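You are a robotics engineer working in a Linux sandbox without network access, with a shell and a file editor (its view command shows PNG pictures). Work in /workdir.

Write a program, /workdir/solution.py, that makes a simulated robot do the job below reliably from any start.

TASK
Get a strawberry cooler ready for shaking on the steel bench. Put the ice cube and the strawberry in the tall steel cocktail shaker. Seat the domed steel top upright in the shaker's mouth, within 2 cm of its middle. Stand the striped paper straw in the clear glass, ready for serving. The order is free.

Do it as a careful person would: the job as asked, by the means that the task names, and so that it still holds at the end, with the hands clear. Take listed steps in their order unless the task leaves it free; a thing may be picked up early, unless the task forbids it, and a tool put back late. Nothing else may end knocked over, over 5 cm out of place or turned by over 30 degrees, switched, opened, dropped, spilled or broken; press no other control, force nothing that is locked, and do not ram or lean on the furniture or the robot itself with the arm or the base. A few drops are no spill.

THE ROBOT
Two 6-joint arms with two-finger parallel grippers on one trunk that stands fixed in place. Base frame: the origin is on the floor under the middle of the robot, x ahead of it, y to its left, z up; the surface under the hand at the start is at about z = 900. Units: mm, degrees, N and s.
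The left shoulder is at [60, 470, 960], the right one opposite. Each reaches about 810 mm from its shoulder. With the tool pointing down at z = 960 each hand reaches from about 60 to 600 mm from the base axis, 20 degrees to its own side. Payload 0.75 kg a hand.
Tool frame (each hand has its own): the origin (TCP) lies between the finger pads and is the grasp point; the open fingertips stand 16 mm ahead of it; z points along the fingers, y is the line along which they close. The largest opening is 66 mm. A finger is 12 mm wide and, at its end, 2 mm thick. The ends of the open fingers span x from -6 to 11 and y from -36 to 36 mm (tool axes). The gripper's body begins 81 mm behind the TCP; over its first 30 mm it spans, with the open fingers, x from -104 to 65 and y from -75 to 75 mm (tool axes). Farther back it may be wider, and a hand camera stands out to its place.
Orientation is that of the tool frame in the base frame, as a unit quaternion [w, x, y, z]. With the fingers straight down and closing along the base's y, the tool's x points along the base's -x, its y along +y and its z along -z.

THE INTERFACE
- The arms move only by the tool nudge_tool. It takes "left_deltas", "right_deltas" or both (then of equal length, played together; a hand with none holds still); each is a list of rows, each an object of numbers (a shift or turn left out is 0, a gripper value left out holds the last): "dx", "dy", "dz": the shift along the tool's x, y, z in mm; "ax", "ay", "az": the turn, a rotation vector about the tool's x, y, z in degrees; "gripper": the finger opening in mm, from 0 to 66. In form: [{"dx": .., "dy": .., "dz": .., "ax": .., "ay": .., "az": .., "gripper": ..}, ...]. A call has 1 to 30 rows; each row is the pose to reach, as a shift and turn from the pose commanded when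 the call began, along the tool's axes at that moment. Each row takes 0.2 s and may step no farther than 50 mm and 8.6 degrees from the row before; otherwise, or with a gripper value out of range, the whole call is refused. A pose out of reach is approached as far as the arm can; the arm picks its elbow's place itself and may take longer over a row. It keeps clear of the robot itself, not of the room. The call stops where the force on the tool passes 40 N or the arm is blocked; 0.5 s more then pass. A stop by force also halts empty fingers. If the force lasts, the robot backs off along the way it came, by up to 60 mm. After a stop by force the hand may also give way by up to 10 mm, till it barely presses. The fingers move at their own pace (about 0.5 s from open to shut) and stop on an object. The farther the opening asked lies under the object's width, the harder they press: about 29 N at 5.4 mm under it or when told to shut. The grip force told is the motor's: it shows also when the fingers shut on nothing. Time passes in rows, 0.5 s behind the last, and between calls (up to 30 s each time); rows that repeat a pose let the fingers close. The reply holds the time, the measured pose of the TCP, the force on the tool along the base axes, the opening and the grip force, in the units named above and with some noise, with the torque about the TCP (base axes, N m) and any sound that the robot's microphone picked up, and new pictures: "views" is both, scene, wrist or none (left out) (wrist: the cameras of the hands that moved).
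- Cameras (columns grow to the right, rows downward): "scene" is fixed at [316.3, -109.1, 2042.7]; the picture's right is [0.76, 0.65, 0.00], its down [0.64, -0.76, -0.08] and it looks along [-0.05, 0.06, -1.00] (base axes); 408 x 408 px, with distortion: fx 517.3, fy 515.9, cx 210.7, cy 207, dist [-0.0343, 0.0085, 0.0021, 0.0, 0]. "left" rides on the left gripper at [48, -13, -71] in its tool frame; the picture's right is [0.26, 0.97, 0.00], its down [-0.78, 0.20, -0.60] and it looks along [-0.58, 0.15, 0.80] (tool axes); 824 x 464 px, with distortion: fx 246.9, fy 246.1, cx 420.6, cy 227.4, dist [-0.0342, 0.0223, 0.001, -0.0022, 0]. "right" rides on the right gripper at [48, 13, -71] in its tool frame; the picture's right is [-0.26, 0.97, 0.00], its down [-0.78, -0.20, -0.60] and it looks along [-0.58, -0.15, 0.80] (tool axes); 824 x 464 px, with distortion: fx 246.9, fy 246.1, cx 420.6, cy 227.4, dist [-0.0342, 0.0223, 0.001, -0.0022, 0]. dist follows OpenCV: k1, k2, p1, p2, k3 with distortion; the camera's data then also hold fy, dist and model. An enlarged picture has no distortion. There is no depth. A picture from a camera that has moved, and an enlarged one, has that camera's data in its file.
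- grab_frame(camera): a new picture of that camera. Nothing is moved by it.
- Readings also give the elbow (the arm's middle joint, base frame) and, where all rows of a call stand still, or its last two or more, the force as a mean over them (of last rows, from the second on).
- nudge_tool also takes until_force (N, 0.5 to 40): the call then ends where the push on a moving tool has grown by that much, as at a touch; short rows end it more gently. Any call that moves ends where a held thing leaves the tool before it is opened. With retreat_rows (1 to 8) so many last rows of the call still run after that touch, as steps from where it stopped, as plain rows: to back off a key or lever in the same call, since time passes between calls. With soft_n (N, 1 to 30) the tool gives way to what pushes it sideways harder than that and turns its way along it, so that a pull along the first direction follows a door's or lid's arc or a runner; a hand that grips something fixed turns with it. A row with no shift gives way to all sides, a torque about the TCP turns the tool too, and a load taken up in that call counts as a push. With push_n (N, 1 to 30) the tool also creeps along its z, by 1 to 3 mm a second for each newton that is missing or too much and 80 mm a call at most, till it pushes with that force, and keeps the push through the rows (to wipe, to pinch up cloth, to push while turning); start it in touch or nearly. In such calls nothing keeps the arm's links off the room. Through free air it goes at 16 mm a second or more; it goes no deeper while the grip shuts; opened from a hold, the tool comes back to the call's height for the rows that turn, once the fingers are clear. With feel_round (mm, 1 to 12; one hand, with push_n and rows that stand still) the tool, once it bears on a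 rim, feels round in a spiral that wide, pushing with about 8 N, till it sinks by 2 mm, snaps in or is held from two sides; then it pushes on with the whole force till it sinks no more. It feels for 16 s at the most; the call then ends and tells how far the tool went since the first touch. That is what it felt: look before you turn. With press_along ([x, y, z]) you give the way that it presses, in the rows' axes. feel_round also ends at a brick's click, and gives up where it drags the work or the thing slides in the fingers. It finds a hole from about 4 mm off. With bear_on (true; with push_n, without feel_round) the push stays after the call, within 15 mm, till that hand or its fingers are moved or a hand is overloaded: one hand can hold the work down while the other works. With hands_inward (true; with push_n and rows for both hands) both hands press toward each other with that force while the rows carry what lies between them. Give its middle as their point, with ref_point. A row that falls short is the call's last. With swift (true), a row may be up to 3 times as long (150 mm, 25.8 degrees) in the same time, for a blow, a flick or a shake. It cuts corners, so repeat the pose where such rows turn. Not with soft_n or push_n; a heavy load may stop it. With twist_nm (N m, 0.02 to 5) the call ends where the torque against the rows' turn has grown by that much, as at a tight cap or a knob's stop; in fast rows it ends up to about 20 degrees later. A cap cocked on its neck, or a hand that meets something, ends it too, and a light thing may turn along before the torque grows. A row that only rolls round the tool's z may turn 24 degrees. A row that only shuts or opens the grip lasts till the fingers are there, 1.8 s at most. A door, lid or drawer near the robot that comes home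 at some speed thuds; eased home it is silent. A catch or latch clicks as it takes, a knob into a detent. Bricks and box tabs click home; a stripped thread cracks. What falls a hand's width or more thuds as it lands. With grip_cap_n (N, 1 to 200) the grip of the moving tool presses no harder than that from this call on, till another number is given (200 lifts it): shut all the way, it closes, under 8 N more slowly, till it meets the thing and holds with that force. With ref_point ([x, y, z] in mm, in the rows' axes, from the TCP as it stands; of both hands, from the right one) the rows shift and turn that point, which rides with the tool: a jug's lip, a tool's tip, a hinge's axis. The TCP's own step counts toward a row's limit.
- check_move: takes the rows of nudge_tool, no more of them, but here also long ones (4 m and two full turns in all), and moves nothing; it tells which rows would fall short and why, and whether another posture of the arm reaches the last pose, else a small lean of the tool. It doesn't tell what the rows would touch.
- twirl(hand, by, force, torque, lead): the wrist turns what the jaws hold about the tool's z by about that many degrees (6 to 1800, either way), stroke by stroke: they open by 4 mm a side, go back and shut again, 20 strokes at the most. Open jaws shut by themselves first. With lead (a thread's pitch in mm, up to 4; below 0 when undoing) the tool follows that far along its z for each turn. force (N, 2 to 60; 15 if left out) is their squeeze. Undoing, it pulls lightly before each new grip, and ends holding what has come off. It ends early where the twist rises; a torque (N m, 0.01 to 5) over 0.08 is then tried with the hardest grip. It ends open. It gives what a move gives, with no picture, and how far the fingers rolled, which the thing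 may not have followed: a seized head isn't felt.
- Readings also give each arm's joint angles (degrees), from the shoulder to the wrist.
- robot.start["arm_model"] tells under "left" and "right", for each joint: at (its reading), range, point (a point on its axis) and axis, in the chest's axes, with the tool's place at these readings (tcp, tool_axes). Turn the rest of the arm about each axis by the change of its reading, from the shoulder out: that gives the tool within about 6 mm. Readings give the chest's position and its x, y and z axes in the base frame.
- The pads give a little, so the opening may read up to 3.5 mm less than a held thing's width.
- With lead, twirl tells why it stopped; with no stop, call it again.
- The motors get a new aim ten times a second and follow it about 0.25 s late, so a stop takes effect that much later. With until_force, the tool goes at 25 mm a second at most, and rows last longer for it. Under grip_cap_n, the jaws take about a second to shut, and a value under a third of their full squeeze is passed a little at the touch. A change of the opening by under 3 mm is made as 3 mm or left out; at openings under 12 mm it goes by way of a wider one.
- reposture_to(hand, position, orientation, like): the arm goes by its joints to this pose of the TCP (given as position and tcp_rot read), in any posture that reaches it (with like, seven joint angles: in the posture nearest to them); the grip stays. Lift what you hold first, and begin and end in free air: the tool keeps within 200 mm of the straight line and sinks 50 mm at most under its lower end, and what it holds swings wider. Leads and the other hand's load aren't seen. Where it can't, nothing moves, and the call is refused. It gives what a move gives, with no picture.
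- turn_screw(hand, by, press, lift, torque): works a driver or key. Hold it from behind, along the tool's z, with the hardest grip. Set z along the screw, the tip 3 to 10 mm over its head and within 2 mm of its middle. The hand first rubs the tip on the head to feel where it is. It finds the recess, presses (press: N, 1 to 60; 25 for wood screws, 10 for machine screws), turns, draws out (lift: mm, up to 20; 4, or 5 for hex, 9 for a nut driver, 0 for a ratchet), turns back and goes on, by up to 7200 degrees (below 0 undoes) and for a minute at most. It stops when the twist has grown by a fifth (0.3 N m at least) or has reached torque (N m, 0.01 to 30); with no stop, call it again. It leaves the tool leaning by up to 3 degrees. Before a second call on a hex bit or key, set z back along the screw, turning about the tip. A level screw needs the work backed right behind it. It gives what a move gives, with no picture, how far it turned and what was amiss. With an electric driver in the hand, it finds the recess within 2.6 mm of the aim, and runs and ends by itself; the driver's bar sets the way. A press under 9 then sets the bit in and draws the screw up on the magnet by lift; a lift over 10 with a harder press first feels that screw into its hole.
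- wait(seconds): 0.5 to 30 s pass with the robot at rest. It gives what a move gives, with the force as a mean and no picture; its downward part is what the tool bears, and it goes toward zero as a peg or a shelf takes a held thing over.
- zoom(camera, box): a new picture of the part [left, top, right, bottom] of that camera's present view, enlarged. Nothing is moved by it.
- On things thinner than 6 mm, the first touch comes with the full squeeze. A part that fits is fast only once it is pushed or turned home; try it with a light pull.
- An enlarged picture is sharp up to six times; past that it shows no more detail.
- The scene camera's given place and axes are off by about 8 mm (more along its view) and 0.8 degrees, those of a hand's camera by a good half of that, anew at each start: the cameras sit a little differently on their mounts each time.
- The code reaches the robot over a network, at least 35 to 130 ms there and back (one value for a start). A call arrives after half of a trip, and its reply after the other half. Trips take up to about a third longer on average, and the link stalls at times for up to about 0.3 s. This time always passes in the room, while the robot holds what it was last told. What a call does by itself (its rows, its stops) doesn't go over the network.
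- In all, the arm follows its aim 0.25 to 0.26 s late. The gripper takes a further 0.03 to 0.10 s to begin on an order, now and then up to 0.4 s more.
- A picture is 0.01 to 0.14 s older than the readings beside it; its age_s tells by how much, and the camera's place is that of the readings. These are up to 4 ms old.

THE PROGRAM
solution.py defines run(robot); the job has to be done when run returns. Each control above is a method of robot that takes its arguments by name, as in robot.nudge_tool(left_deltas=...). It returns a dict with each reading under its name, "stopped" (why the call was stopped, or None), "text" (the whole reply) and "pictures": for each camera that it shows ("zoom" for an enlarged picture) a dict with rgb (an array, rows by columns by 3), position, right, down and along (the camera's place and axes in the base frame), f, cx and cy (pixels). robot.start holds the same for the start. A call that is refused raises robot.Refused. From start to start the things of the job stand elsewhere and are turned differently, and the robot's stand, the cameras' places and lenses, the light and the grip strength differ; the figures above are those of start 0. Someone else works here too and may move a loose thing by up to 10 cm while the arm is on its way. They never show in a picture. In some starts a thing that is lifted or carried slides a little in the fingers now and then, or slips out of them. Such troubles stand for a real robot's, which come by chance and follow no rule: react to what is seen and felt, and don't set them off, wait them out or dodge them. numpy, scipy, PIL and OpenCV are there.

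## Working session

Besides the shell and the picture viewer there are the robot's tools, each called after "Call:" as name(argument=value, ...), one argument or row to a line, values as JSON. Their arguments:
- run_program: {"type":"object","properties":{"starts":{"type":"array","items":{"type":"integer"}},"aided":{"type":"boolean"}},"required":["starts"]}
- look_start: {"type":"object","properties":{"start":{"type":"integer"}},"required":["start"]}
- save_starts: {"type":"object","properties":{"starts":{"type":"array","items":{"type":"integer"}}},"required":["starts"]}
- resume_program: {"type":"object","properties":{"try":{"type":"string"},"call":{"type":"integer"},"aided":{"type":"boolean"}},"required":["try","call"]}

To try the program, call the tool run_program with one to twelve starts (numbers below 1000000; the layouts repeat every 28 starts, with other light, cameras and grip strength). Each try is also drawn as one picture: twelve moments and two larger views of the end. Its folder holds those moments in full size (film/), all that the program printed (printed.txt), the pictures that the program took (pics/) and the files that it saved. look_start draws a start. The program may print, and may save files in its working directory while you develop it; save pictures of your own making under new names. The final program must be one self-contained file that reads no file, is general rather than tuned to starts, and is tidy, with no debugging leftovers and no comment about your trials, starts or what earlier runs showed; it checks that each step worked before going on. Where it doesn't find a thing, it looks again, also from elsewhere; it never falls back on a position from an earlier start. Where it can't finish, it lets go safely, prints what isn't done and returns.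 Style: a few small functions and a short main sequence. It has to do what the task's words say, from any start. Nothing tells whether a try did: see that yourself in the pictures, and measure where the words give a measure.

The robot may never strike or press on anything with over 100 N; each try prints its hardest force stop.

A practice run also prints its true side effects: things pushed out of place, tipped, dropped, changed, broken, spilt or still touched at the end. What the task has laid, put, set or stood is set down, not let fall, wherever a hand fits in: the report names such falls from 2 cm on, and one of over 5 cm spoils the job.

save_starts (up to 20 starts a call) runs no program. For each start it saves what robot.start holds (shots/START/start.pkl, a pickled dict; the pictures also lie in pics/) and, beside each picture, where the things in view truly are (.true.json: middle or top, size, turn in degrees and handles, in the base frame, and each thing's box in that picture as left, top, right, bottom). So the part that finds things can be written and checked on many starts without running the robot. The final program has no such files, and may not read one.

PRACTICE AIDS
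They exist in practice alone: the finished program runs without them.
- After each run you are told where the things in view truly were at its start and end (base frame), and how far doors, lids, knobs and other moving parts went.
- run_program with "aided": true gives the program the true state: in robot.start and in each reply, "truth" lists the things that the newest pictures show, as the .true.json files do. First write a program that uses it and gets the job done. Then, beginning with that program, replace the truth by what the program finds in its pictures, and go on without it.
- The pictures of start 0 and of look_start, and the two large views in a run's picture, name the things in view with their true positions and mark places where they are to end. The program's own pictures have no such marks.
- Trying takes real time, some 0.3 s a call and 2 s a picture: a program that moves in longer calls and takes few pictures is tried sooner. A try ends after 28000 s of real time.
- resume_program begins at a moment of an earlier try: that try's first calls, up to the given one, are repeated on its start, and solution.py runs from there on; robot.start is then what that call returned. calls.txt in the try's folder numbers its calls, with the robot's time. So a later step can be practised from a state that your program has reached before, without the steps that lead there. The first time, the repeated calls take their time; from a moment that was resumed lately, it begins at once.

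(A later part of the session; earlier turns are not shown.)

```bash
cd /workdir && cat src/a_geometry.py src/e_bench.py
```

```text
"""Gets a strawberry cooler ready for shaking.

Both hands first look over the bench. That finds the things and calibrates the arms and cameras.
Then the ice and the strawberry go into the shaker, its top is seated and the straw is stood in
the glass. Poses are 4 x 4 matrices in the base frame; units are mm, degrees and N.
"""
from copy import copy
from functools import partial
from itertools import chain, product

import cv2
import numpy as np
from numpy.linalg import inv, norm
from scipy.optimize import least_squares
from scipy.spatial.distance import cdist
from scipy.spatial.transform import Rotation

BENCH = 900.0
WORK_AREA = (180, 420)
UP = np.array([0.0, 0.0, 1.0])
SIDES = {'left': 1, 'right': -1}

# Round things as (height, radius) along their axis.
PROFILES = {
    'straw': [(-100, 0), (-100, 4), (100, 4), (100, 0)],
    'strawberry': [(0, 0), (0, 9), (3, 13), (8, 15.1), (13, 14), (20, 11.4), (27, 7.4), (32, 2.5), (32, 0)],
    'shaker': [(0, 0), (0, 30), (142, 42), (142, 0)],
    'top': [(0, 0), (0, 39.1), (11, 40), (11, 42.4), (16, 42.4), (30, 38.4), (38, 35), (55.5, 21.2),
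            (62.5, 21.2), (62.5, 23), (88, 22), (93, 18), (93, 0)],
    'glass': [(0, 0), (0, 29), (98, 37.5), (98, 0)],
}
HEIGHTS = {'straw': 0, 'strawberry': 32, 'ice': 24, 'shaker': 142, 'top': 93, 'glass': 98}
RADII = {'straw': 4, 'strawberry': 16, 'ice': 16, 'shaker': 42, 'top': 43, 'glass': 38}
# The things as obstacles: the radius at the upper end, and how much it grows for each millimetre down.
CONES = {'straw': (4, 0), 'strawberry': (7, 0.4), 'ice': (16, 0),
         'shaker': (42, -0.085), 'top': (23, 0.27), 'glass': (38, -0.085)}
# The openings between which the fingers are on a thing.
WIDTHS = {'straw': (4, 10), 'strawberry': (20, 35), 'ice': (19, 35), 'top': (38, 50)}
# The sharp circles that show on round things, as (height, radius).
CIRCLES = {
    'straw': [(band + edge, 4) for band in range(-84, 85, 24) for edge in (-4.8, 4.8)],
    'strawberry': [],
    'shaker': [(142, 41.5)],
    'top': [(11, 42.4), (16, 42.4), (62.5, 23)],
    'glass': [(98, 36.7)],
}
# How far the top sinks into the mouth, how far over its foot it is held, and the straw how far from its middle.
PLUG, CAP, STRAW_GRIP = 10, 76, 86
ICE_HALF, ICE_ROUNDING = 11.8, 4.5
# These mirror the room, so that they show more edges just inside their outline, but none just outside it.
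STEEL = ('shaker', 'top')
# The scores from which a sighting is trusted.
SURE = {'straw': 0.55, 'strawberry': 0.6, 'ice': 0.62, 'shaker': 0.45, 'top': 0.38, 'glass': 0.42}
# How things rest on the bench, as a rule and after a fall: the height of their origin, their tilt and headings to try.
RESTING = {'ice': (0, 0, range(0, 90, 15)), 'straw': (4, 90, range(-90, 90, 2))}
FALLEN = {'strawberry': (17, 108, range(0, 360, 30)), 'top': (45, 106, range(0, 360, 8))}
# How far a pose may differ from its guess: shifts along and turns about the base axes.
ON_BENCH = (20, 20, 0.5, 0.3, 0.3, 20)
IN_PLACE = (3, 3, 0.5, 0.3, 0.3, 10)
ANYHOW = (20, 20, 20, 5, 5, 20)
# How far the six joint readings, and the place and axes of a hand's camera, may be off.
ARM_SPREAD = (1, 1, 1, 2.5, 2.5, 2.5, 6, 6, 8, 0.45, 0.45, 0.45)
# Corners of one finger in the tool frame, with the jaws shut.
FINGER_HULL = np.array([(-1, 0, 16), (11, 0, 16), (-24, 24, -37), (18, 21, -25), (18, 45, -50),
                        (-28, 6, -53), (26, 6, -53), (-28, 6, -100), (-28, 45, -100), (26, 6, -75)])
# Points on one half of the hand, for keeping it clear of things.
FINGER = np.linspace([(-1, 2, 16), (11, 2, 16)], [(-27, 31, -53), (25, 31, -53)], 13).reshape(-1, 3)
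BODY = np.array([*product((-22, 22), (38, 76), (-76, -101)), *product((-118, -75), (0, 27), (-97, -138)),
                 *product((65,), (0, 30), (-74, -96)), *product((-35, 35), (0, 35), (-150, -200, -235))])
# Places in the tool frame: between the fingertips, between the pads, and the camera.
TIPS, PADS, CAMERA = np.array([(4.5, 0, 8), (3, 0, 3), (48, 0, -71)])
JOINT_RANGE = np.array([(-170, -100, 42, -170, 10, -172), (170, 68, 175, 170, 125, 172)])
JOINT_PLAY = np.array([0.35, 0, 0.85, 0.3, 0.45, 0.4])
# How far the edge of the bench lies before the straw's first place.
EDGE = 68
# The microwave, its controls, the oven and its handle as opposite corners, seen from the straw's first place.
APPLIANCES = np.array([[(205, 10, 0), (600, 540, 310)], [(165, 50, 30), (220, 180, 275)],
                       [(250, -610, 0), (600, -110, 300)], [(222, -510, 215), (280, -140, 265)]])
# Where the left hand looks from: place as seen from the straw, heading, lean and roll. The right mirrors it.
LOOKOUTS = ((0, 140, 70, 10, 0, 0), (-140, 120, 0, -60, 55, -40), (30, 290, 0, -100, 55, -40),
            (-110, 40, 0, 15, 35, 30), (-60, 180, 10, -40, 15, 0), (-30, 100, 0, -40, 55, 90),
            (40, 170, 10, 30, 45, 150), (20, 40, 10, -90, 45, -150))


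class Trouble(Exception):
    """A step did not go as planned."""


# ---------------------------------------------------------------- geometry

def shift(offset):
    pose = np.tile(np.eye(4), np.shape(offset)[:-1] + (1, 1))
    pose[..., :3, 3] = offset
    return pose


def turn(vector):
    pose = np.tile(np.eye(4), np.shape(vector)[:-1] + (1, 1))
    pose[..., :3, :3] = Rotation.from_rotvec(vector, degrees=True).as_matrix()
    return pose


def step_to_pose(step):
    return shift(step[:3]) @ turn(step[3:])


def pose_to_step(pose):
    return np.r_[pose[:3, 3], Rotation.from_matrix(pose[:3, :3]).as_rotvec(degrees=True)]


def place(pose):
    return pose[:3, 3]


def nudged(pose, step):
    """A pose shifted along the base axes and turned about them on the spot."""
    return shift(place(pose)) @ step_to_pose(step) @ shift(-place(pose)) @ pose


def apply(pose, points):
    return np.asarray(points) @ pose[:3, :3].T + place(pose)


def middle(name, pose):
    return apply(pose, UP * HEIGHTS[name] / 2)


def unit(vectors):
    return vectors / (norm(vectors, axis=-1, keepdims=True) + 1e-9)


def heading(vector):
    return np.degrees(np.arctan2(vector[1], vector[0]))


def angle_between(first, second):
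    return np.degrees(np.arctan2(norm(np.cross(first, second)), first @ second))


def grid(*spans):
    """All combinations of the values from -half to half, for each (half, step)."""
    axes = [np.arange(-half, half + step / 2, step) for half, step in spans]
    return np.stack(np.meshgrid(*axes, indexing='ij'), -1).reshape(-1, len(spans))


def tool_at(point, towards, lean, roll=0.0):
    """The tool at a point, its fingers leaning from straight down towards a heading."""
    return shift(point) @ turn(UP * towards) @ turn([0, 180 - lean, 0]) @ turn(UP * roll)


def shoulder(side):
    return np.array([60.0, 470.0 * SIDES[side], 960.0])


def links(side, joints):
    """Poses of the elbow and the tool at these six joint angles."""
    spin = -SIDES[side] * UP
    base, upper, fore, roll, pitch, twist = turn(np.array([spin, (0, 1, 0), (0, 1, 0), spin, (0, 1, 0), spin])
                                                 * np.asarray(joints)[:, None])
    elbow = shift(shoulder(side)) @ base @ upper @ shift([60, 0, 300]) @ fore
    return elbow, elbow @ shift(UP * 300) @ roll @ pitch @ twist @ shift(UP * 199.8)


def joints_for(side, tool):
    """The joint angles that give a tool pose, or None where it is out of reach."""
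    wrist = apply(tool, UP * -199.8) - shoulder(side)
    out, span, upper = norm(wrist[:2]), norm(wrist), np.hypot(60, 300)
    if not 50 < span < upper + 310:
        return None
    rise = np.arctan2(out, wrist[2]) - np.arccos(min((upper ** 2 + span ** 2 - 300 ** 2) / (2 * upper * span), 1))
    fore = np.degrees(np.arctan2(out - upper * np.sin(rise), wrist[2] - upper * np.cos(rise)))
    rise = np.degrees(rise - np.arctan2(60, 300))
    hand = (turn(UP * heading(wrist)) @ turn([0, fore, 0])).T @ tool
    spin = -SIDES[side]
    return np.array([spin * heading(wrist), rise, fore - rise, spin * heading(hand[:, 2]),
                     np.degrees(np.arccos(np.clip(hand[2, 2], -1, 1))), spin * heading(hand[2] * [-1, 1, 0, 0])])


# ---------------------------------------------------------------- the bench

def dislike(gaps):
    """A cost that grows steeply as gaps close."""
    return 100 * np.exp(-np.maximum(gaps, -30) / 6).sum()


def clearances(points, posts):
    """How near some points come to each post."""
    over = points[:, 2:] - posts[:, 2]
    beside = cdist(points[:, :2], posts[:, :2]) - posts[:, 3] + posts[:, 4] * over.clip(-95, 0)
    return np.maximum(beside, over).min(0)


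def cheapest(options, what):
    cost, choice = min(options, key=lambda option: option[0], default=(np.inf, None))
    if cost > 600:
        raise Trouble(f'there is no clear way {what}')
    return choice


def frame_under(straw):
    return shift([*place(straw)[:2], BENCH]) @ turn(UP * heading(straw[:, 2]))


class Bench:
    """Where the things are, and the moves and looks that depend on it."""

    def __init__(self, robot):
        self.robot, self.arms = robot, [Arm(robot, 'right'), Arm(robot, 'left')]
        self.things, self.lost, self.dropped, self.closed = {}, set(HEIGHTS), set(), False
        self.frame = shift([300, 0, BENCH])

    @property
    def centre(self):
        return apply(self.frame, [85, -120, 0])

    @property
    def mouth(self):
        return np.r_[apply(self.things['shaker'], UP * HEIGHTS['shaker'])[:2], BENCH + HEIGHTS['shaker']]

    @property
    def standing(self):
        """The things on the bench, and the top on the shaker once that is closed."""
        if self.closed and 'shaker' in self.things:
            return {**self.things, 'top': shift(self.mouth - UP * PLUG)}
        return self.things

    @property
    def ceiling(self):
        """The height at which the tool passes over everything on the bench."""
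        return BENCH + (290 if self.closed else 220)

    def other(self, arm):
        return self.arms[1 - self.arms.index(arm)]

    def overhang(self, point):
        """How far a point lies beyond the edge of the bench."""
        return -EDGE - apply(inv(self.frame), point)[0]

    def posts(self, skip):
        """The things as upright cones: the middle of the upper end, the radius there and its growth."""
        return np.array([(*middle(name, pose @ shift(UP * along)) + UP * HEIGHTS[name] / 2, *CONES[name])
                         for name, pose in self.standing.items() if name != skip
                         for along in (range(-100, 101, 20) if name == 'straw' else [0])]).reshape(-1, 5)

    def risk(self, arm, opening=None, skip=None):
        """A cost of joint angles that grows as the arm nears things, appliances, the other hand or its limits.

        With an opening it is for planning ahead: the hand is taken as empty and the other one as parked.
        """
        body = hand_points(opening or arm.opening)
        upper = body[:, 2] < -20
        if arm.load and not opening:
            body = np.r_[body, apply(arm.held, surface(arm.load))]
            upper = np.r_[upper, np.ones(len(body) - len(upper), bool)]
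        posts, from_base = self.posts(skip), inv(self.frame)
        neighbour = apply(self.other(arm).rest if opening else self.other(arm).tool, hand_points(66))

        def cost(joints):
            if joints is None:
                return np.inf
            points = apply(links(arm.side, joints)[1], body)
            room = ((APPLIANCES - apply(from_base, points)[:, None, None]) * [[1], [-1]]).max((2, 3))
            return dislike(np.r_[clearances(points, posts), room.min(0), points[upper, 2].min() - BENCH,
                                 cdist(points, neighbour).min() - 40,
                                 1.5 * (joints - JOINT_RANGE[0]), 1.5 * (JOINT_RANGE[1] - joints)])
        return cost

    def travel(self, arm, tool):
        """Moves by the lowest clear route, and over everything while a thing's place is unknown."""
        risk, options = self.risk(arm), []
        for height in np.arange(self.ceiling if self.lost else 920, 1340, 40):
            path = route(arm.side, arm.tool, tool, height)
            risks, unavoidable = sorted(map(risk, path)), risk(joints_for(arm.side, arm.tool))
            options.append((np.mean(risks[-4:]) + sum(risks) / 20 - unavoidable + height / 100, path))
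        arm.follow(cheapest(options, f'for the {arm.side} arm'))

    def park(self, arm):
        if not arm.load and norm(place(arm.tool) - place(arm.rest)) > 40:
            self.travel(arm, arm.rest)

    def look_round(self):
        """Pictures of the bench from well above it, by each free hand in turn and with the hand turned in many ways."""
        for arm, (x, y, z, towards, lean, roll) in product([arm for arm in self.arms if not arm.load], LOOKOUTS):
            self.park(self.other(arm))
            sign = SIDES[arm.side]
            spot = apply(self.frame, [x, sign * y - 70, z + self.ceiling - BENCH])
            tool = drawn_in(arm.side, tool_at(spot, sign * towards, lean, sign * roll),
                            lambda tool: apply(inv(self.frame) @ tool, hand_points(66))[:, 0].max() < 125)
            if self.risk(arm)(joints_for(arm.side, tool)) < 200:
                self.travel(arm, tool)
                yield arm.look()

    def find(self, name, shots):
        taken = [(place(pose), RADII[other]) for other, pose in self.things.items() if 'straw' != other != name]
        ways = (RESTING, FALLEN) if name in self.dropped & set(FALLEN) else (RESTING,)
        sighting = best(find(name, shots, self.centre, WORK_AREA, taken=taken, rests=rests) for rests in ways)
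        if name == 'straw':
            sighting.pose = count_stripes([shot.without(self.standing) for shot in shots], sighting.pose)
        return sighting

    def find_frame(self):
        """The straw lies across the edge of the bench, so it tells where the bench is."""
        for shot in chain([Shot(self.robot.start['pictures']['scene'])], self.look_round()):
            straw = find('straw', [shot], [400, 0], (210, 180), ANYHOW)
            if straw.margin > 0:
                return frame_under(straw.pose)
        raise Trouble('the straw was not found')

    def survey(self):
        """Finds the things, and with them the errors of the arms and their cameras."""
        self.frame = self.find_frame()
        shots = list(self.look_round())
        errors = rough_errors(shots, self.centre)
        self.correct(shots, errors)
        for name in HEIGHTS:
            sighting = find(name, shots, place(self.frame), (60, 60)) if name == 'straw' else self.find(name, shots)
            self.record(name, sighting, -0.15)
        self.correct(shots, fine_errors(shots, self.things, errors))
        for name, pose in list(self.things.items()):
            self.record(name, Sighting(name, shots, pose, ON_BENCH), -0.05)
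        if 'straw' in self.things and norm(place(self.things['straw']) - place(self.frame)) < 35:
            self.frame = frame_under(self.things['straw'])
        for shot in shots[-4:]:
            self.review(shot)

    def correct(self, shots, errors):
        for arm in self.arms:
            arm.errors = errors_by_side(errors)[arm.side]
        for shot in shots:
            shot.correct(errors_by_side(errors)[shot.side])

    def record(self, name, sighting, margin=0.0):
        if sighting.margin > margin and sighting.visible > 1.6:
            self.things[name] = sighting.pose
            self.lost.discard(name)
        else:
            self.lose(name)

    def lose(self, name):
        self.things.pop(name, None)
        self.lost.add(name)

    def locate(self, *names):
        """Looks all over the bench for the things that are lost, and for the named ones if they are missing."""
        self.lost |= set(names) - set(self.things)
        shots = []
        for shot in self.look_round() if self.lost else ():
            shots = shots[-2:] + [shot]
            for name in sorted(self.lost) if len(shots) > 1 else ():
                self.record(name, self.find(name, shots))
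            if not self.lost:
                break
        self.lost.clear()
        for name in set(names) - set(self.things):
            raise Trouble(f'the {name} was not found')

    def confirm(self, name, shots):
        """A sighting of a thing where it was; if the pictures show that it has gone, it is lost."""
        sighting = Sighting(name, shots, self.things[name], IN_PLACE, (2.5, 1.5, 1))
        if sighting.visible < 0.45 or sighting.score > 0.6 * SURE[name]:
            return sighting
        return self.lose(name)

    def review(self, shot):
        """Checks all things against a picture, the nearest first, as they may hide each other."""
        for name, pose in sorted(self.standing.items(), key=lambda item: norm(place(shot.view @ item[1]))):
            if name in self.things:
                self.confirm(name, [shot])
            shot = shot.without({name: pose})

    def close_in(self, arm, name, stops, wary):
        """Takes a hand from stop to stop towards a thing, as long as the pictures show it in its place."""
        planned = place(self.things[name])
        for number, stop in enumerate(stops):
            arm.move(shift(place(self.things[name]) - planned) @ stop, 1.3 + len(stops[number + 1:]) ** 2)
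            shot = arm.look()
            sighting = self.confirm(name, [shot])
            if wary and number < 2:
                self.review(shot)
            if self.lost:
                return False
            if sighting.margin > 0:
                self.things[name] = shift((place(sighting.pose) - place(self.things[name])) / 2) @ self.things[name]
        return True

    def approach(self, name, plan, *needed):
        """Brings a hand to a thing by a plan, anew if anything has been moved meanwhile; gives the arm."""
        for attempt in range(5):
            self.locate(name, *needed)
            arm, stops, opening = plan(self, name)
            self.park(self.other(arm))
            self.travel(arm, stops[0])
            if opening:
                arm.grip(opening)
            if self.close_in(arm, name, stops, attempt < 2):
                return arm
        raise Trouble(f'the {name} did not stay in sight')

    def viewpoints(self, arm, point, radius, aside):
        """The costs of tool poses from which the camera has a free view of a place, from about one side."""
        risk, posts = self.risk(arm), self.posts('straw')
        posts = posts[norm(posts[:, :2] - point[:2], axis=1) > 30]
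        towards = heading(point - shoulder(arm.side)) + aside
        for more, lean, far in product(range(-40, 41, 5), (35, 45, 55, 65), radius * np.arange(2.8, 5, 0.3)):
            tool = tool_at(point, towards + more, lean) @ shift([0.27 * far, 0, -far] - CAMERA)
            blocked = dislike(clearances(np.linspace(apply(tool, CAMERA), point, 20), posts) / 3) / 2
            askew = (more / 5) ** 2 + (lean / 10 - 5.5) ** 2
            yield 3 * risk(joints_for(arm.side, tool)) + blocked + askew + far / 50, tool

    def observe(self, arm, point, radius, attempt):
        """Enlarged pictures of a place from three sides, which differ from one attempt to the next."""
        shots = []
        for aside in np.array([-30, 0, 30]) + (0, -12, 12)[attempt % 3]:
            self.travel(arm, cheapest(self.viewpoints(arm, point, radius, aside), 'to look'))
            nearer = {name: pose for name, pose in self.standing.items()
                      if name != 'straw' and (place(pose) - point)[:2] @ unit((place(arm.tool) - point)[:2]) > 30}
            shots.append(arm.look(point, radius).without(nearer))
        return shots

    def look_inside(self, arm):
        """The brightness all over the floor of the shaker, seen from straight above and between the fingers."""
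        risk, views = self.risk(arm), []
        outward = unit((self.mouth - shoulder(arm.side)) * [1, 1, 0])
        for aside, lean, roll in product(range(-30, 31, 10), range(-15, 70, 10), range(-180, 180, 20)):
            hand = tool_at(self.mouth, heading(outward) + aside, lean, roll) @ shift(-CAMERA)
            ahead, across = hand[2, :2] / -hand[2, 2]
            if hand[2, :3] @ [0.58, -0.15 * SIDES[arm.side], -0.8] > 0.82 and not 0.4 < ahead < 5 * abs(across):
                for short, rise in product((10, 25, 40), (110, 140, 170)):
                    tool = shift(UP * rise - short * outward) @ hand
                    views.append((risk(joints_for(arm.side, tool)) + (abs(roll) + abs(aside) + 10 * short) / 50, tool))
        self.travel(arm, cheapest(views, 'to look into the shaker'))
        floor = self.mouth - UP * (HEIGHTS['shaker'] - 15)
        shot = arm.look(floor, 70)
        disc = grid((26, 1), (26, 1), (0, 1))
        return sample(shot.light, shot.project(shot.view, floor + disc[norm(disc, axis=1) < 26])[None])
```

```bash
cd /workdir && cat src/b_vision.py src/c_calib.py; cat dev/trace.py; cat dev/build.py; cat dev/outs.sh dev/tr.sh dev/ev.sh
```

```text
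# ---------------------------------------------------------------- outlines

def surface(name):
    """Points round a thing, in its own frame."""
    heights = range(-100, 101, 25) if name == 'straw' else (0, HEIGHTS[name])
    return np.array([(RADII[name] * np.cos(angle), RADII[name] * np.sin(angle), height)
                     for angle in np.arange(8) * np.pi / 4 for height in heights])


def round_lines(name, eye):
    """The silhouette and the sharp circles of a round thing, as rows of points."""
    z, r = np.transpose(PROFILES[name])
    dz, dr = np.diff(z), np.diff(r)
    graze = np.arccos(np.clip((r[1:] * dz + dr * (eye[2] - z[1:])) / (norm(eye[:2]) * dz + 1e-9), -1, 1))
    knots = np.column_stack([z.repeat(2)[1:-1], r.repeat(2)[1:-1], graze.repeat(2)])
    pieces = [(a, b) for a, b in zip(knots, knots[1:]) if np.sin((a[2] + b[2]) / 2) > 1e-6]
    pieces = np.array(pieces + [((*circle, 0), (*circle, np.pi)) for circle in CIRCLES[name]])
    pieces = np.concatenate([pieces, pieces * [1, 1, -1]])
    z, r, angle = np.linspace(pieces[:, 0], pieces[:, 1], 25).T
    angle += np.radians(heading(eye))
    return np.stack([r * np.cos(angle), r * np.sin(angle), z], -1)


def cube_lines(eye):
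    """The silhouette of the ice cube, whose edges are rounded."""
    core, lines = ICE_HALF - ICE_ROUNDING, []
    for axis, first, second in product(range(3), (-1, 1), (-1, 1)):
        along, a, b = np.roll(np.eye(3), axis, 0) * [[1], [first], [second]]
        view = eye - UP * ICE_HALF - (core + ICE_ROUNDING / 2) * (a + b)
        if (view @ a) * (view @ b) < 0:
            centre = core * (a + b) + ICE_ROUNDING * unit(a * abs(view @ b) + b * abs(view @ a))
            lines.append(np.linspace(centre - core * along, centre + core * along, 25))
    return np.array(lines) + UP * ICE_HALF


def outline(shot, name, seen, count):
    """Evenly spread visible edge points of a thing at a pose in the camera's frame, with their normals."""
    eye = place(inv(seen))
    lines = cube_lines(eye) if name == 'ice' else round_lines(name, eye)
    points, steps = lines[:, :-1].reshape(-1, 3), np.diff(lines, axis=1).reshape(-1, 3)
    points = points + steps / 2
    rays = unit(eye - points)
    lengths = norm(np.cross(steps, rays), axis=1)
    if name in PROFILES:
        probes = points + np.geomspace(1.5, 100, 9)[:, None, None] * rays
        radii = np.interp(probes[..., 2], *np.transpose(PROFILES[name]))
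        lengths *= (norm(probes[..., :2], axis=-1) > radii - 0.3).all(0)
    chosen = np.searchsorted(lengths.cumsum(), (np.arange(count) + 0.5) / count * lengths.sum())
    points, steps = points[chosen], steps[chosen]
    along = unit(shot.project(seen, points + steps / 2) - shot.project(seen, points))
    return points, along[:, ::-1] * [1, -1]


# ---------------------------------------------------------------- pictures

class Shot:
    """A picture without its distortion, its edges and colours, and the camera that took it."""

    def __init__(self, picture, side=None, joints=None, opening=None):
        self.side, self.joints, self.opening = side, joints, opening
        camera, axes = shift(picture['position']), [picture[axis] for axis in ('right', 'down', 'along')]
        camera[:3, :3] = Rotation.from_matrix(np.transpose(axes)).as_matrix()
        self.view = inv(camera)
        self.mount = inv(links(side, joints)[1]) @ camera if side else None
        self.lens = np.array([[picture['f'], 0, picture['cx']],
                              [0, picture.get('fy', picture['f']), picture['cy']], [0, 0, 1]])
        rgb = np.dstack([picture['rgb'], np.ones(picture['rgb'].shape[:2])]).astype(np.float32)
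        rgb = cv2.undistort(rgb, self.lens, np.array(picture.get('dist', np.zeros(5)), float))
        self.frame = cv2.erode(np.uint8(rgb[..., 3] > 0.99), np.ones((7, 7)))
        self.clear = self.frame.copy()
        colour = cv2.GaussianBlur(np.log(rgb[..., :3] + 40), (0, 0), 0.9)
        self.light = colour.mean(2)
        self.tints = {'strawberry': np.clip(colour @ np.float32([5, -8, 3]) - 1.5, 0, 2),
                      'ice': colour @ np.float32([-22, 7, 15])}
        gx, gy = cv2.Sobel(colour, -1, 1, 0) / 8, cv2.Sobel(colour, -1, 0, 1) / 8
        self.edges = np.dstack([(gx * gx - gy * gy).mean(2), (2 * gx * gy).mean(2), (gx * gx + gy * gy).mean(2)])
        self.grain = max(4 * np.percentile(self.edges[..., 2][self.frame > 0], 25), 0.004 ** 2)
        self.blurred = {}

    def view_with(self, errors):
        """From base to camera frame, given the offsets of the arm's joints and the camera's mounting error."""
        return inv(links(self.side, self.joints + errors[:6])[1] @ self.mount @ step_to_pose(errors[6:]))

    def correct(self, errors):
        self.view, self.clear = self.view_with(errors), self.frame.copy()
        hand = inv(self.mount @ step_to_pose(errors[6:]))
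        for sign in (-1, 1):
            self.hide(hand, (FINGER_HULL + [0, self.opening / 2, 0]) * [1, sign, 1])
        return self

    def project(self, seen, points):
        """Pixels of points for one pose, or for many poses, in the camera's frame."""
        rays = np.tensordot(self.lens @ seen[..., :3, :], np.c_[points, np.ones(len(points))].T, 1)
        return np.moveaxis(rays[..., :2, :] / np.maximum(rays[..., 2:, :], 1), -2, -1)

    def hide(self, seen, points):
        """Marks what lies behind a convex body as not seen."""
        before_lens = np.maximum(apply(seen, points), [-np.inf, -np.inf, 10])
        hull = cv2.convexHull(np.int32(self.project(np.eye(4), before_lens).clip(-20000, 20000)))
        cv2.fillConvexPoly(self.clear, hull, 0)
        cv2.polylines(self.clear, [hull], True, 0, 7)

    def without(self, things):
        """A copy in which some things, given by name and pose, hide what lies behind them."""
        shot = copy(self)
        shot.clear = self.clear.copy()
        for name, pose in things.items():
            shot.hide(self.view @ pose, surface(name))
        return shot

    def directions(self, pixels, blur):
        """Edge directions near pixels as doubled angles, with strong and faint edges counting nearly alike."""
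        if blur not in self.blurred:
            field = self.edges[..., :2] / (self.edges[..., 2:] + np.float32(2 * self.grain))
            self.blurred[blur] = cv2.GaussianBlur(field, (0, 0), blur)[::blur, ::blur] * np.hypot(1, blur / 2).item()
        return sample(self.blurred[blur], pixels / blur)


def sample(image, pixels, how=cv2.INTER_LINEAR):
    return cv2.remap(image, np.float32(pixels[..., 0]), np.float32(pixels[..., 1]), how)


def doubled(normals):
    return np.c_[normals[:, 0] ** 2 - normals[:, 1] ** 2, 2 * normals.prod(1)]


def stripes(shot, seen, doubt=0.0):
    """For many poses of the straw, how well each dark stripe shows, and one more beyond each end; 0 where hidden."""
    facing = RADII['straw'] * unit(inv(seen)[:, :3, 3] * [1, 1, 0])
    pixels = shot.project(seen @ shift(facing), np.outer(np.arange(-120, 121, 12), UP))
    light, clear = sample(shot.light, pixels), sample(shot.clear, pixels)
    contrast = np.minimum(light[:, :-1:2], light[:, 2::2]) - light[:, 1::2]
    return ((contrast / 0.4).clip(-1, 1) - doubt) * clear[:, :-1:2] * clear[:, 2::2]


def likeness(shot, name, poses, step):
    """How much the picture looks like the thing at each of many poses, a step apart."""
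    seen = shot.view @ poses
    typical = seen[len(seen) // 2]
    if typical[2, 3] < 30:
        return np.zeros(len(seen))
    if name == 'straw':
        bands = stripes(shot, seen)
        return bands[:, 1:-1].mean(1) - bands[:, [0, -1]].clip(0).mean(1) / 2
    points, normals = outline(shot, name, typical, int(120 / step))
    pixels = shot.project(seen, points)
    blur = int(np.clip(0.5 * step * shot.lens[0, 0] / typical[2, 3], 1, 5))
    directions = shot.directions(pixels, blur)
    if name in STEEL and step < 2:
        radial = unit(points * [1, 1, 0])
        flank = abs(radial @ unit(place(inv(typical)) * [1, 1, 0])) < 0.45
        directions -= 0.8 * flank[:, None] * shot.directions(shot.project(seen, points + 2 * radial), blur)
    votes = np.einsum('nkc,kc->nk', directions, np.float32(doubled(normals)))
    if name in shot.tints:
        outward = 0.2 * (pixels - pixels.mean(1, keepdims=True))
        contrast = sample(shot.tints[name], pixels - outward) - sample(shot.tints[name], pixels + outward)
        votes = 0.25 * votes + 0.75 * contrast.clip(-1, 1)
    return (votes * sample(shot.clear, pixels)).mean(1)


class Match:
    """The edges of a picture that lie within some millimetres of a thing's outline."""

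    def __init__(self, shot, name, seen, reach):
        self.scale = np.clip(shot.lens[0, 0] / max(seen[2, 3], 1), 1, 5)
        points, normals = outline(shot, name, seen, int(80 * self.scale))
        pixels = shot.project(seen, points)
        reach = max(reach * self.scale, 1)
        offsets = np.arange(-np.ceil(reach) - 1, np.ceil(reach) + 2)
        edges = sample(shot.edges, pixels[:, None] + offsets[:, None] * normals[:, None], cv2.INTER_CUBIC)
        power = np.einsum('kmc,kc->km', edges[..., :2], doubled(normals)).clip(1e-9)
        before, here, after = power[:, :-2], power[:, 1:-1], power[:, 2:]
        peaks = offsets[1:-1] + (after - before) / (4 * here - 2 * before - 2 * after + 1e-12)
        good = (here >= np.maximum(before, after)) & (here > shot.grain) & (here > 0.7 * edges[:, 1:-1, 2])
        merit = good * (np.abs(peaks) <= reach) * here ** 0.2 / (1 + (peaks / reach) ** 2)
        visible = sample(shot.clear, pixels[None])[0] > 0
        found = visible & merit.any(1)
        self.shot, self.name, self.points, self.normals = shot, name, points[found], normals[found]
        self.pixels = (pixels + np.take_along_axis(peaks, merit.argmax(1)[:, None], 1) * normals)[found]
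        self.visible, self.found = visible.mean(), found.mean()

    def misfit(self, seen):
        gaps = ((self.shot.project(seen, self.points) - self.pixels) * self.normals).sum(1)
        return gaps / self.scale ** 0.5


def solve(matches, poses, spread, start):
    """The parameters whose poses fit the matches best, with outliers counting little."""
    def misfit(x):
        seen = poses(x)
        gaps = np.concatenate([match.misfit(seen[match.shot, match.name]) for match in matches])
        return np.r_[gaps / (1 + gaps ** 2) ** 0.35, x / spread]
    return least_squares(misfit, start, x_scale=spread, method='lm', ftol=1e-3, xtol=1e-3).x


def refine(poses, spread, start, reaches):
    """Fits parameters to edges; poses(parameters) maps (shot, name) to a pose in that camera's frame."""
    def matches(x, reach):
        return [Match(shot, name, seen, reach) for (shot, name), seen in poses(x).items()]
    for reach in reaches:
        start = solve(matches(start, reach), poses, np.array(spread), start)
    return start, matches(start, 0.8)


class Sighting:
    """A thing's pose fitted to pictures, and how well they bear it out, from 0 to 1."""

    def __init__(self, name, shots, guess, spread, reaches=(4, 2.5, 1.5, 1)):
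        step, matches = refine(lambda x: {(shot, name): shot.view @ nudged(guess, x) for shot in shots},
                               spread, np.zeros(6), reaches)
        self.pose = nudged(guess, step)
        self.visible = sum(match.visible for match in matches)
        evidence = sum(match.found + likeness(match.shot, name, self.pose[None], 2.5)[0] for match in matches)
        self.score = evidence / 2 / max(self.visible, 0.01)
        self.margin = self.score * min(self.visible / 0.7, 1) - SURE[name]


def best(sightings):
    return max(sightings, key=lambda sighting: sighting.margin)


def likeliest(name, shots, poses, step):
    votes = sum(likeness(shot, name, poses, step) for shot in shots)
    return votes.max(), poses[votes.argmax()].copy()


def find(name, shots, centre, half, spread=ON_BENCH, taken=(), rests=RESTING):
    """The best sighting of a thing on the bench within half (x, y) of a centre, off the places taken."""
    height, tilt, headings = rests.get(name, (0, 0, [0]))
    cell = shift(grid((30, 2.5), (30, 2.5), (0, 1)))
    spots = grid((half[0] - 30, 60), (half[1] - 30, 60), (0, 1)) + [*centre[:2], BENCH + height]
    peaks = [likeliest(name, shots, cell @ (shift(spot) @ turn(UP * towards) @ turn([0, tilt, 0])), 2.5)
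             for spot, towards in product(spots, headings)]
    peaks = sorted((peak for peak in peaks if all(norm(place(peak[1]) - spot) > RADII[name] + radius - 12
                                                  for spot, radius in taken)), key=lambda peak: -peak[0])
    enough = peaks[0][0] - 0.15 * len(shots)
    return best(Sighting(name, shots, pose, spread) for votes, pose in peaks[:6] if votes >= enough)


def count_stripes(shots, straw):
    """The pose of a straw that may have been sighted whole stripes off, as part of it is hidden."""
    poses = straw @ shift(np.outer([0, -24, 24, -48, 48, -72, 72], UP))
    votes = sum(stripes(shot, shot.view @ poses, 0.5)[:, 1:-1].clip(-0.5).sum(1) for shot in shots)
    return poses[votes.argmax()]


def pinpoint(name, shots, guess, half, rise, tilt=0):
    """A close sighting of a steel thing near a guess; searching first keeps it off the reflections."""
    def tilted(pose, most, step):
        turns = grid((most, step), (most, step), (0, 1))
        return pose @ shift(UP * 25) @ turn(turns[norm(turns, axis=1) <= 1.1 * most]) @ shift(UP * -25)

    def shifted(pose, half, rise, step):
        return likeliest(name, shots, shift(grid((half, step), (half, step), (rise, step))) @ pose, step)

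    def narrowed(pose):
        for step in (1.5, 1, 0.6):
            pose = likeliest(name, shots, tilted(pose, min(tilt, 3 * step), step / 2), step)[1]
            pose = shifted(pose, 3 * step, min(rise, 3 * step), step)[1]
        return Sighting(name, shots, pose, (5, 5, 5, tilt + 0.2, tilt + 0.2, 1), (1.2, 0.8, 0.6))

    peaks = sorted((shifted(pose, half, rise, 2) for pose in tilted(guess, tilt, 4)), key=lambda peak: -peak[0])
    return max((narrowed(pose) for _, pose in peaks[:6]), key=lambda sighting: sighting.score)


def centred(shot, things):
    """A copy of a picture with its camera shifted to fit some things, as no camera is quite where it is read."""
    shot, shifts = copy(shot), shift(grid((4, 0.5), (4, 0.5), (0, 1)) @ shot.view[:3, :3])
    view = shot.view @ shifts[sum(likeness(shot, name, shifts @ pose, 1) for name, pose in things.items()).argmax()]
    offset, _ = refine(lambda x: {(shot, name): shift(x) @ view @ pose for name, pose in things.items()},
                       (3, 3, 0.5), np.zeros(3), (1.2, 0.8))
    shot.view = shift(offset) @ view
    return shot


# ---------------------------------------------------------------- calibration

def errors_by_side(x):
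    return dict(zip(SIDES, x[:24].reshape(2, 12)))


def views_with(shots, x):
    return {shot: shot.view_with(errors_by_side(x)[shot.side]) for shot in shots}


def rough_errors(shots, centre):
    """The errors of both arms that make the sightings in single pictures point at the same places."""
    marks = ('strawberry', 'ice', 'shaker', 'top', 'glass')
    spots = {}
    for shot, name in product(shots, marks):
        sighting = find(name, [shot], centre, WORK_AREA, ANYHOW)
        if sighting.margin > 0.1:
            spots[shot, name] = middle(name, sighting.pose)
    if len(spots) < len(shots):
        raise Trouble('too little was seen of the things on the bench')
    guesses = {name: np.median([spot for (_, other), spot in spots.items() if other == name], 0) for _, name in spots}
    spread = np.array(ARM_SPREAD * 2 + (40, 40) * len(guesses))

    def misfit(x):
        views = views_with(shots, x)
        places = {name: middle(name, shift([*(guesses[name][:2] + step), BENCH]))
                  for name, step in zip(guesses, x[24:].reshape(-1, 2))}
        gaps = 200 * np.array([unit(apply(views[shot], places[name])) - unit(apply(shot.view, spot))
                               for (shot, name), spot in spots.items()])
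        return np.r_[(gaps.T / (1 + (gaps ** 2).sum(1) / 4) ** 0.35).ravel(), x / spread]
    return least_squares(misfit, 0 * spread, x_scale=spread, method='lm').x[:24]


def fine_errors(shots, things, rough):
    """The errors of both arms that make the things' outlines fit all pictures at once."""
    def poses(x):
        moved = {name: nudged(things[name], np.insert(step, 2, np.zeros(3)))
                 for name, step in zip(things, x[24:].reshape(-1, 3))}
        return {(shot, name): view @ moved[name] for shot, view in views_with(shots, x).items() for name in things}
    spread = ARM_SPREAD * 2 + (20, 20, 3) * len(things)
    return refine(poses, spread, np.r_[rough, np.zeros(3 * len(things))], (4, 2.5, 1.5, 1.2))[0]


# ================================================================ development wrapper
import pickle, traceback, time, sys
np.set_printoptions(suppress=True, linewidth=200, precision=1)
_N={'ice cube':'ice','cocktail shaker':'shaker','hulled strawberry':'strawberry','shaker top':'top','paper straw':'straw','water glass':'glass'}
TRUE={}; TXT=[]; SHOTS=[]; ST={'n':0,'t':0}; CALLS=[]
def say(*a): TXT.append('[%d %.0fs] '%(ST['n'],ST['t'])+' '.join('%.2f'%x if isinstance(x,(float,np.floating)) else str(x) for x in a))
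class Rec:
    def __init__(s,r): s.r=r; s.start=r.start; s.Refused=r.Refused; s.see(r.start)
    def see(s,r):
        ST['t']=r.get('time',ST['t'])
        for t in r.get('truth',[]):
            n=_N.get(t['name'])
            if n and 'centre' in t:
                if n in TRUE and norm(np.subtract(TRUE[n]['centre'],t['centre']))>2.5 and n not in[a.load for a in ST['b'].arms]: say('  truth moved',n,TRUE[n]['centre'],t['centre'],t['tilt'])
                TRUE[n]=t
        for l in r.get('text','').split('\n'):
            if 'heard' in l: say('  ',l)
        if r.get('stopped'): say('STOP',r['stopped'])
    def __getattr__(s,k):
        def f(**kw):
            ST['n']+=1; r=getattr(s.r,k)(**kw); s.see(r); CALLS.append((k,kw,{a:b for a,b in r.items() if a!='pictures'})); return r
        return f
def wrap(o,name,after):
    f=o[name] if isinstance(o,dict) else getattr(o,name)
    def g(*a,**k):
        r=f(*a,**k); after(r,*a,**k); return r
    o.__setitem__(name,g) if isinstance(o,dict) else setattr(o,name,g)
def err(n,pose): return apply(ST.get('gauge',np.eye(4)),middle(n,pose))-TRUE[n]['centre'] if n in TRUE else middle(n,pose)
def tl(t): return '%s h%.0f l%.0f'%(place(t).round(),heading(t[:,2]),angle_between(t[:3,2],-UP))
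def _shot(r,s,pic,side=None,joints=None,opening=None):
    s.id=len(SHOTS); SHOTS.append(dict(pic=dict(pic,rgb=cv2.imencode('.jpg',pic['rgb'],[cv2.IMWRITE_JPEG_QUALITY,97,cv2.IMWRITE_JPEG_SAMPLING_FACTOR,cv2.IMWRITE_JPEG_SAMPLING_FACTOR_444])[1]),side=side,joints=joints,opening=opening,truth=dict(TRUE),call=ST['n'],things=dict(ST['b'].things),arms=[(a.side,a.tool,a.load,a.held,a.opening) for a in ST['b'].arms]))
wrap(Shot,'__init__',_shot)
wrap(Bench,'__init__',lambda r,b,robot:ST.update(b=b))
wrap(Bench,'find',lambda r,b,n,shots:say('find',n,[s.id for s in shots][-3:],'score',r.score,'vis',r.visible,'err',err(n,r.pose),'tilt',round(tilt_of(r.pose)),TRUE.get(n,{}).get('tilt')))
_confirm=Bench.confirm
def _cf(b,n,shots):
    r=Sighting(n,shots,b.things[n],IN_PLACE,(2.5,1.5,1)); x=_confirm(b,n,shots)
    if not x or sys._getframe(1).f_code.co_name!='review': say('confirm' if x else 'LOST',n,[s.id for s in shots],'score',r.score,'vis',r.visible,'err',err(n,r.pose))
    return x
Bench.confirm=_cf
wrap(Arm,'press',lambda r,a,t:say('press',tl(t),'off',place(a.tool)-place(t),CALLS[-1][2][a.side+'_ft_force'],rel()))
wrap(globals(),'shows',lambda r,n,c:say('shows',n,len(SHOTS)-1,r,*np.diff(np.percentile(c,[15,60,90]))))
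def _slid(r,a,*x,**k):
    if a.load in TRUE and 'gripper' not in x[0][0] and any(_N.get(t['name'])==a.load for t in CALLS[-1][2].get('truth',[])):
        e=err(a.load,a.tool@a.held)
        if norm(e-ST.get('slid'+a.load,0))>(9 if a.load=='straw' else 5): say('  SLID',a.load,-e,'in tool',-e@a.tool[:3,:3],'tilt',TRUE[a.load]['tilt'],'grip',a.opening,a.squeeze); ST['slid'+a.load]=e
wrap(Arm,'nudge',_slid)
def rel(): return 'true %s tilts %s %s'%(np.subtract(TRUE['top']['centre'],TRUE['shaker']['centre']),'y%.0f '%((TRUE['top']['yaw']-TRUE['shaker']['yaw'])%(360/14))+str(TRUE['top']['tilt']),TRUE['shaker']['tilt']) if 'top' in TRUE and 'shaker' in TRUE else ''
def _gauge(r,b):
    ns=[n for n in b.things if n in TRUE]; G=lambda x:shift([x[0],x[1],0])@turn(UP*x[2])
    if len(ns)>2: ST['gauge']=G(least_squares(lambda x:np.ravel([apply(G(x),middle(n,b.things[n]))-TRUE[n]['centre'] for n in ns]),np.zeros(3),loss='cauchy',f_scale=3).x)
wrap(Bench,'survey',_gauge)
wrap(Bench,'survey',lambda r,b:say('survey',*[a.errors for a in b.arms],*['%s %s'%(n,err(n,p)[:2]) for n,p in b.things.items()]))
wrap(Arm,'grip',lambda r,a,o,*x,**k:say('grip',a.side,o,'->',a.opening,a.squeeze))
wrap(Arm,'move',lambda r,a,t,*x,**k:say('move',a.side,tl(t),'off',place(a.tool)-place(t),CALLS[-1][2][a.side+'_ft_force']))
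wrap(Bench,'travel',lambda r,b,a,t:b.things and say('travel',a.side,tl(t),'off',place(a.tool)-place(t),'cost',ST['cost']))
_cheapest=cheapest
def cheapest(options,what):
    o=list(options); ST['cost']=float(min([x[0] for x in o],default=-1))
    if 'arm' not in what or ST['cost']>100: say('plan',what,ST['cost'])
    return _cheapest(o,what)
wrap(globals(),'pinpoint',lambda r,n,shots,*a:say('pinpoint',n,[s.id for s in shots],'score',r.score,place(r.pose),'tilt',np.degrees(r.pose[:2,2]),'err',err(n,r.pose),TRUE.get(n,{}).get('tilt')))
def _ss(r,shots,p):
    if r is None: return say('sight_straw LOST',[x.id for x in shots])
    s=Sighting('straw',shots,r,(5,)*6,(1,)); say('sight_straw',[x.id for x in shots],'score',s.score,'vis',s.visible,place(r),'tilt',angle_between(r[:3,2],UP),'err',err('straw',r),TRUE.get('straw',{}).get('tilt'),'from guess',pose_to_step(inv(p[len(p)//2])@r))
wrap(globals(),'sight_straw',_ss)
wrap(Trouble,'__init__',lambda r,s,m:say('TROUBLE',m))
_run=run
def run(robot):
    t=time.time()
    try: _run(Rec(robot))
    except Exception: say(traceback.format_exc()); print(traceback.format_exc()[-600:])
    say('end; real',time.time()-t,'cpu',time.process_time(),'MB',__import__('resource').getrusage(0).ru_maxrss//1024)
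    open('trace.txt','w').write('\n'.join(TXT)+'\n')
    pickle.dump(dict(start={k:v for k,v in robot.start.items() if k!='pictures'},shots=SHOTS,errors={a.side:a.errors for a in ST['b'].arms},frame=ST['b'].frame,calls=CALLS),open('log.pkl','wb'))
import glob,sys
src=''.join(open(f).read() for f in sorted(glob.glob('/workdir/src/*.py')))
open('/workdir/dev/core.py','w').write(src)
if len(sys.argv)>1: open('/workdir/solution.py','w').write(src+''.join(open('/workdir/dev/'+f).read() for f in sys.argv[1:] if f!='final'))
for r in "$@"; do for f in /workdir/runs/${r}*/out.txt; do echo "== $(basename $(dirname $f))"; sed -E 's/ +/ /g; s/\[ /[/g' $f; done; done
awk -v a=$2 -v b=$3 '{n=substr($1,2)+0} n>=a&&n<=b' /workdir/runs/$1/trace.txt | cut -c1-${4:-135}
# notable events of runs
for d in /workdir/runs/$1*; do echo "== $(basename $d)"; grep -E "${2:-LOST|TROUBLE|SLID|truth moved|STOP}" $d/trace.txt | grep -v "${3:-zzz}" | sed -E 's/ +/ /g; s/\.0([],])/\1/g; s/\[ /[/g' | cut -c1-120 | head -${4:-14}; done
```

```bash
cd /workdir && cat dev/x13.py; cat dev/e73.sh; sh dev/outs.sh 077 078 079 080 | cut -c1-170 | head -120
```

```text
import os
def probe(bench):
    robot=bench.robot; arm=bench.arms[0]; rng=np.random.default_rng(int.from_bytes(os.urandom(4),'little')); OUT=[]
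    a=rng.uniform(0,360); u=apply(turn(UP*(a+heading(arm.tool[:,2]))),[1,0,0]); yaw=rng.uniform(-12,12)
    seat0=nudged(shift(bench.mouth)@turn(UP*heading((arm.tool@arm.held)[:,0])),np.r_[0,0,0,UP*yaw]); s0=np.array(TRUE['shaker']['centre'])
    def true():
        robot.grab_frame(camera='scene'); t,s=TRUE['top'],TRUE['shaker']; return '%s t%d/%d y%d'%(np.int32(np.subtract(t['centre'],s['centre'])),t['tilt'],s['tilt'],(t['yaw']-s['yaw'])%(360/14))
    try:
        OUT.append('dir %.0f'%a)
        for e in OFFSETS:
            seat=shift(u*e+(TRUE['shaker']['centre']-s0)*[1,1,0])@seat0; gap=lambda: place(seat)-place(arm.tool@arm.held); PATH.clear()
            ok=feed_in(arm,seat); P=np.array(PATH)-place(seat); at=P[np.argmax(P[:,2]<.8)]+u*e
            line='e%.1f at%.1f d%.1f'%(e,norm(at[:2]),gap()[2])
            if TWIST and not ok:
                for t in (6,-12,6): arm.creep(UP*-1,t); line+=' %.1f'%gap()[2]
            line+=' '+true()
            if gap()[2]<3.3:
                arm.move(lifted(seat,13)@inv(arm.held)); line+=' | up '+true()
                if TRUE['shaker']['centre'][2]<974: OUT.append(line.split('|')[0]+' m%s'%np.int32(TRUE['shaker']['centre']-s0)[:2]); continue
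                arm.move(lifted(seat,2)@inv(arm.held))
            press_home(arm,seat@inv(arm.held)); line+=' | FIRM d%.1f '%gap()[2]+true()
            if 0:
                for t in (0,10,-10,10,-10,0): arm.press(nudged(seat@inv(arm.held),np.r_[UP*-20,UP*t])); line+=' %.1f'%gap()[2]
                arm.ease_off(); line+=' TW '+true()
            OUT.append(line+' moved %s'%np.int32(TRUE['shaker']['centre']-s0)); break
    finally: open('out.txt','w').write('\n'.join(OUT)+'\n')
PATH=[]; _creep=Arm.creep
def _cr(a,*o): _creep(a,*o); PATH.append(place(a.tool@a.held))
Arm.creep=_cr
OFFSETS=(2.6,2,1.7,1.4,1.1,.8,.5,0,0); TWIST=0
cd /workdir; python3 dev/exp.py $1 073_start2017:151:probe 073_start1003:153:probe 073_start1002:163:probe 073_start1018:177:probe 073_start1015:174:probe 073_start49:152:probe
== 077_start1003
dir 197
e2.6 at3.0 d0.1 [-3 -2 117] t1/0 y0 m[0 0]
e2.0 at1.8 d4.9 [0 0 112] t0/0 y1 | FIRM d9.0 [-1 -1 108] t1/1 y1 moved [0 1 0]
== 078_start1003
dir 102
e2.6 at2.4 d2.3 [-1 0 115] t1/0 y5 | up [2 3 115] t1/2 y5 | FIRM d9.6 [-1 0 107] t0/0 y5 moved [-1 4 1]
== 079_start1002
dir 258
e2.6 at2.9 d1.1 [0 -2 117] t1/0 y23 m[-1 -1]
e2.0 at1.4 d1.3 [1 -2 117] t1/0 y24 m[-1 -3]
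e1.7 at1.2 d4.6 [0 0 113] t1/1 y23 | FIRM d9.3 [1 0 108] t1/0 y23 moved [0 -3 0]
== 080_start1002
dir 230
e2.6 at1.9 d1.5 [0 -2 116] t2/0 y10 m[1 0]
e2.0 at2.6 d0.7 [0 -3 117] t2/0 y11 m[-1 -1]
e1.7 at2.3 d0.8 [1 -3 117] t2/0 y10 m[-2 -1]
e1.4 at1.4 d1.4 [-1 -1 116] t2/0 y10 m[-3 -8]
e1.1 at0.8 d3.6 [0 0 114] t1/0 y11 | FIRM d8.3 [0 1 108] t1/0 y11 moved [-2 -9 1]
```

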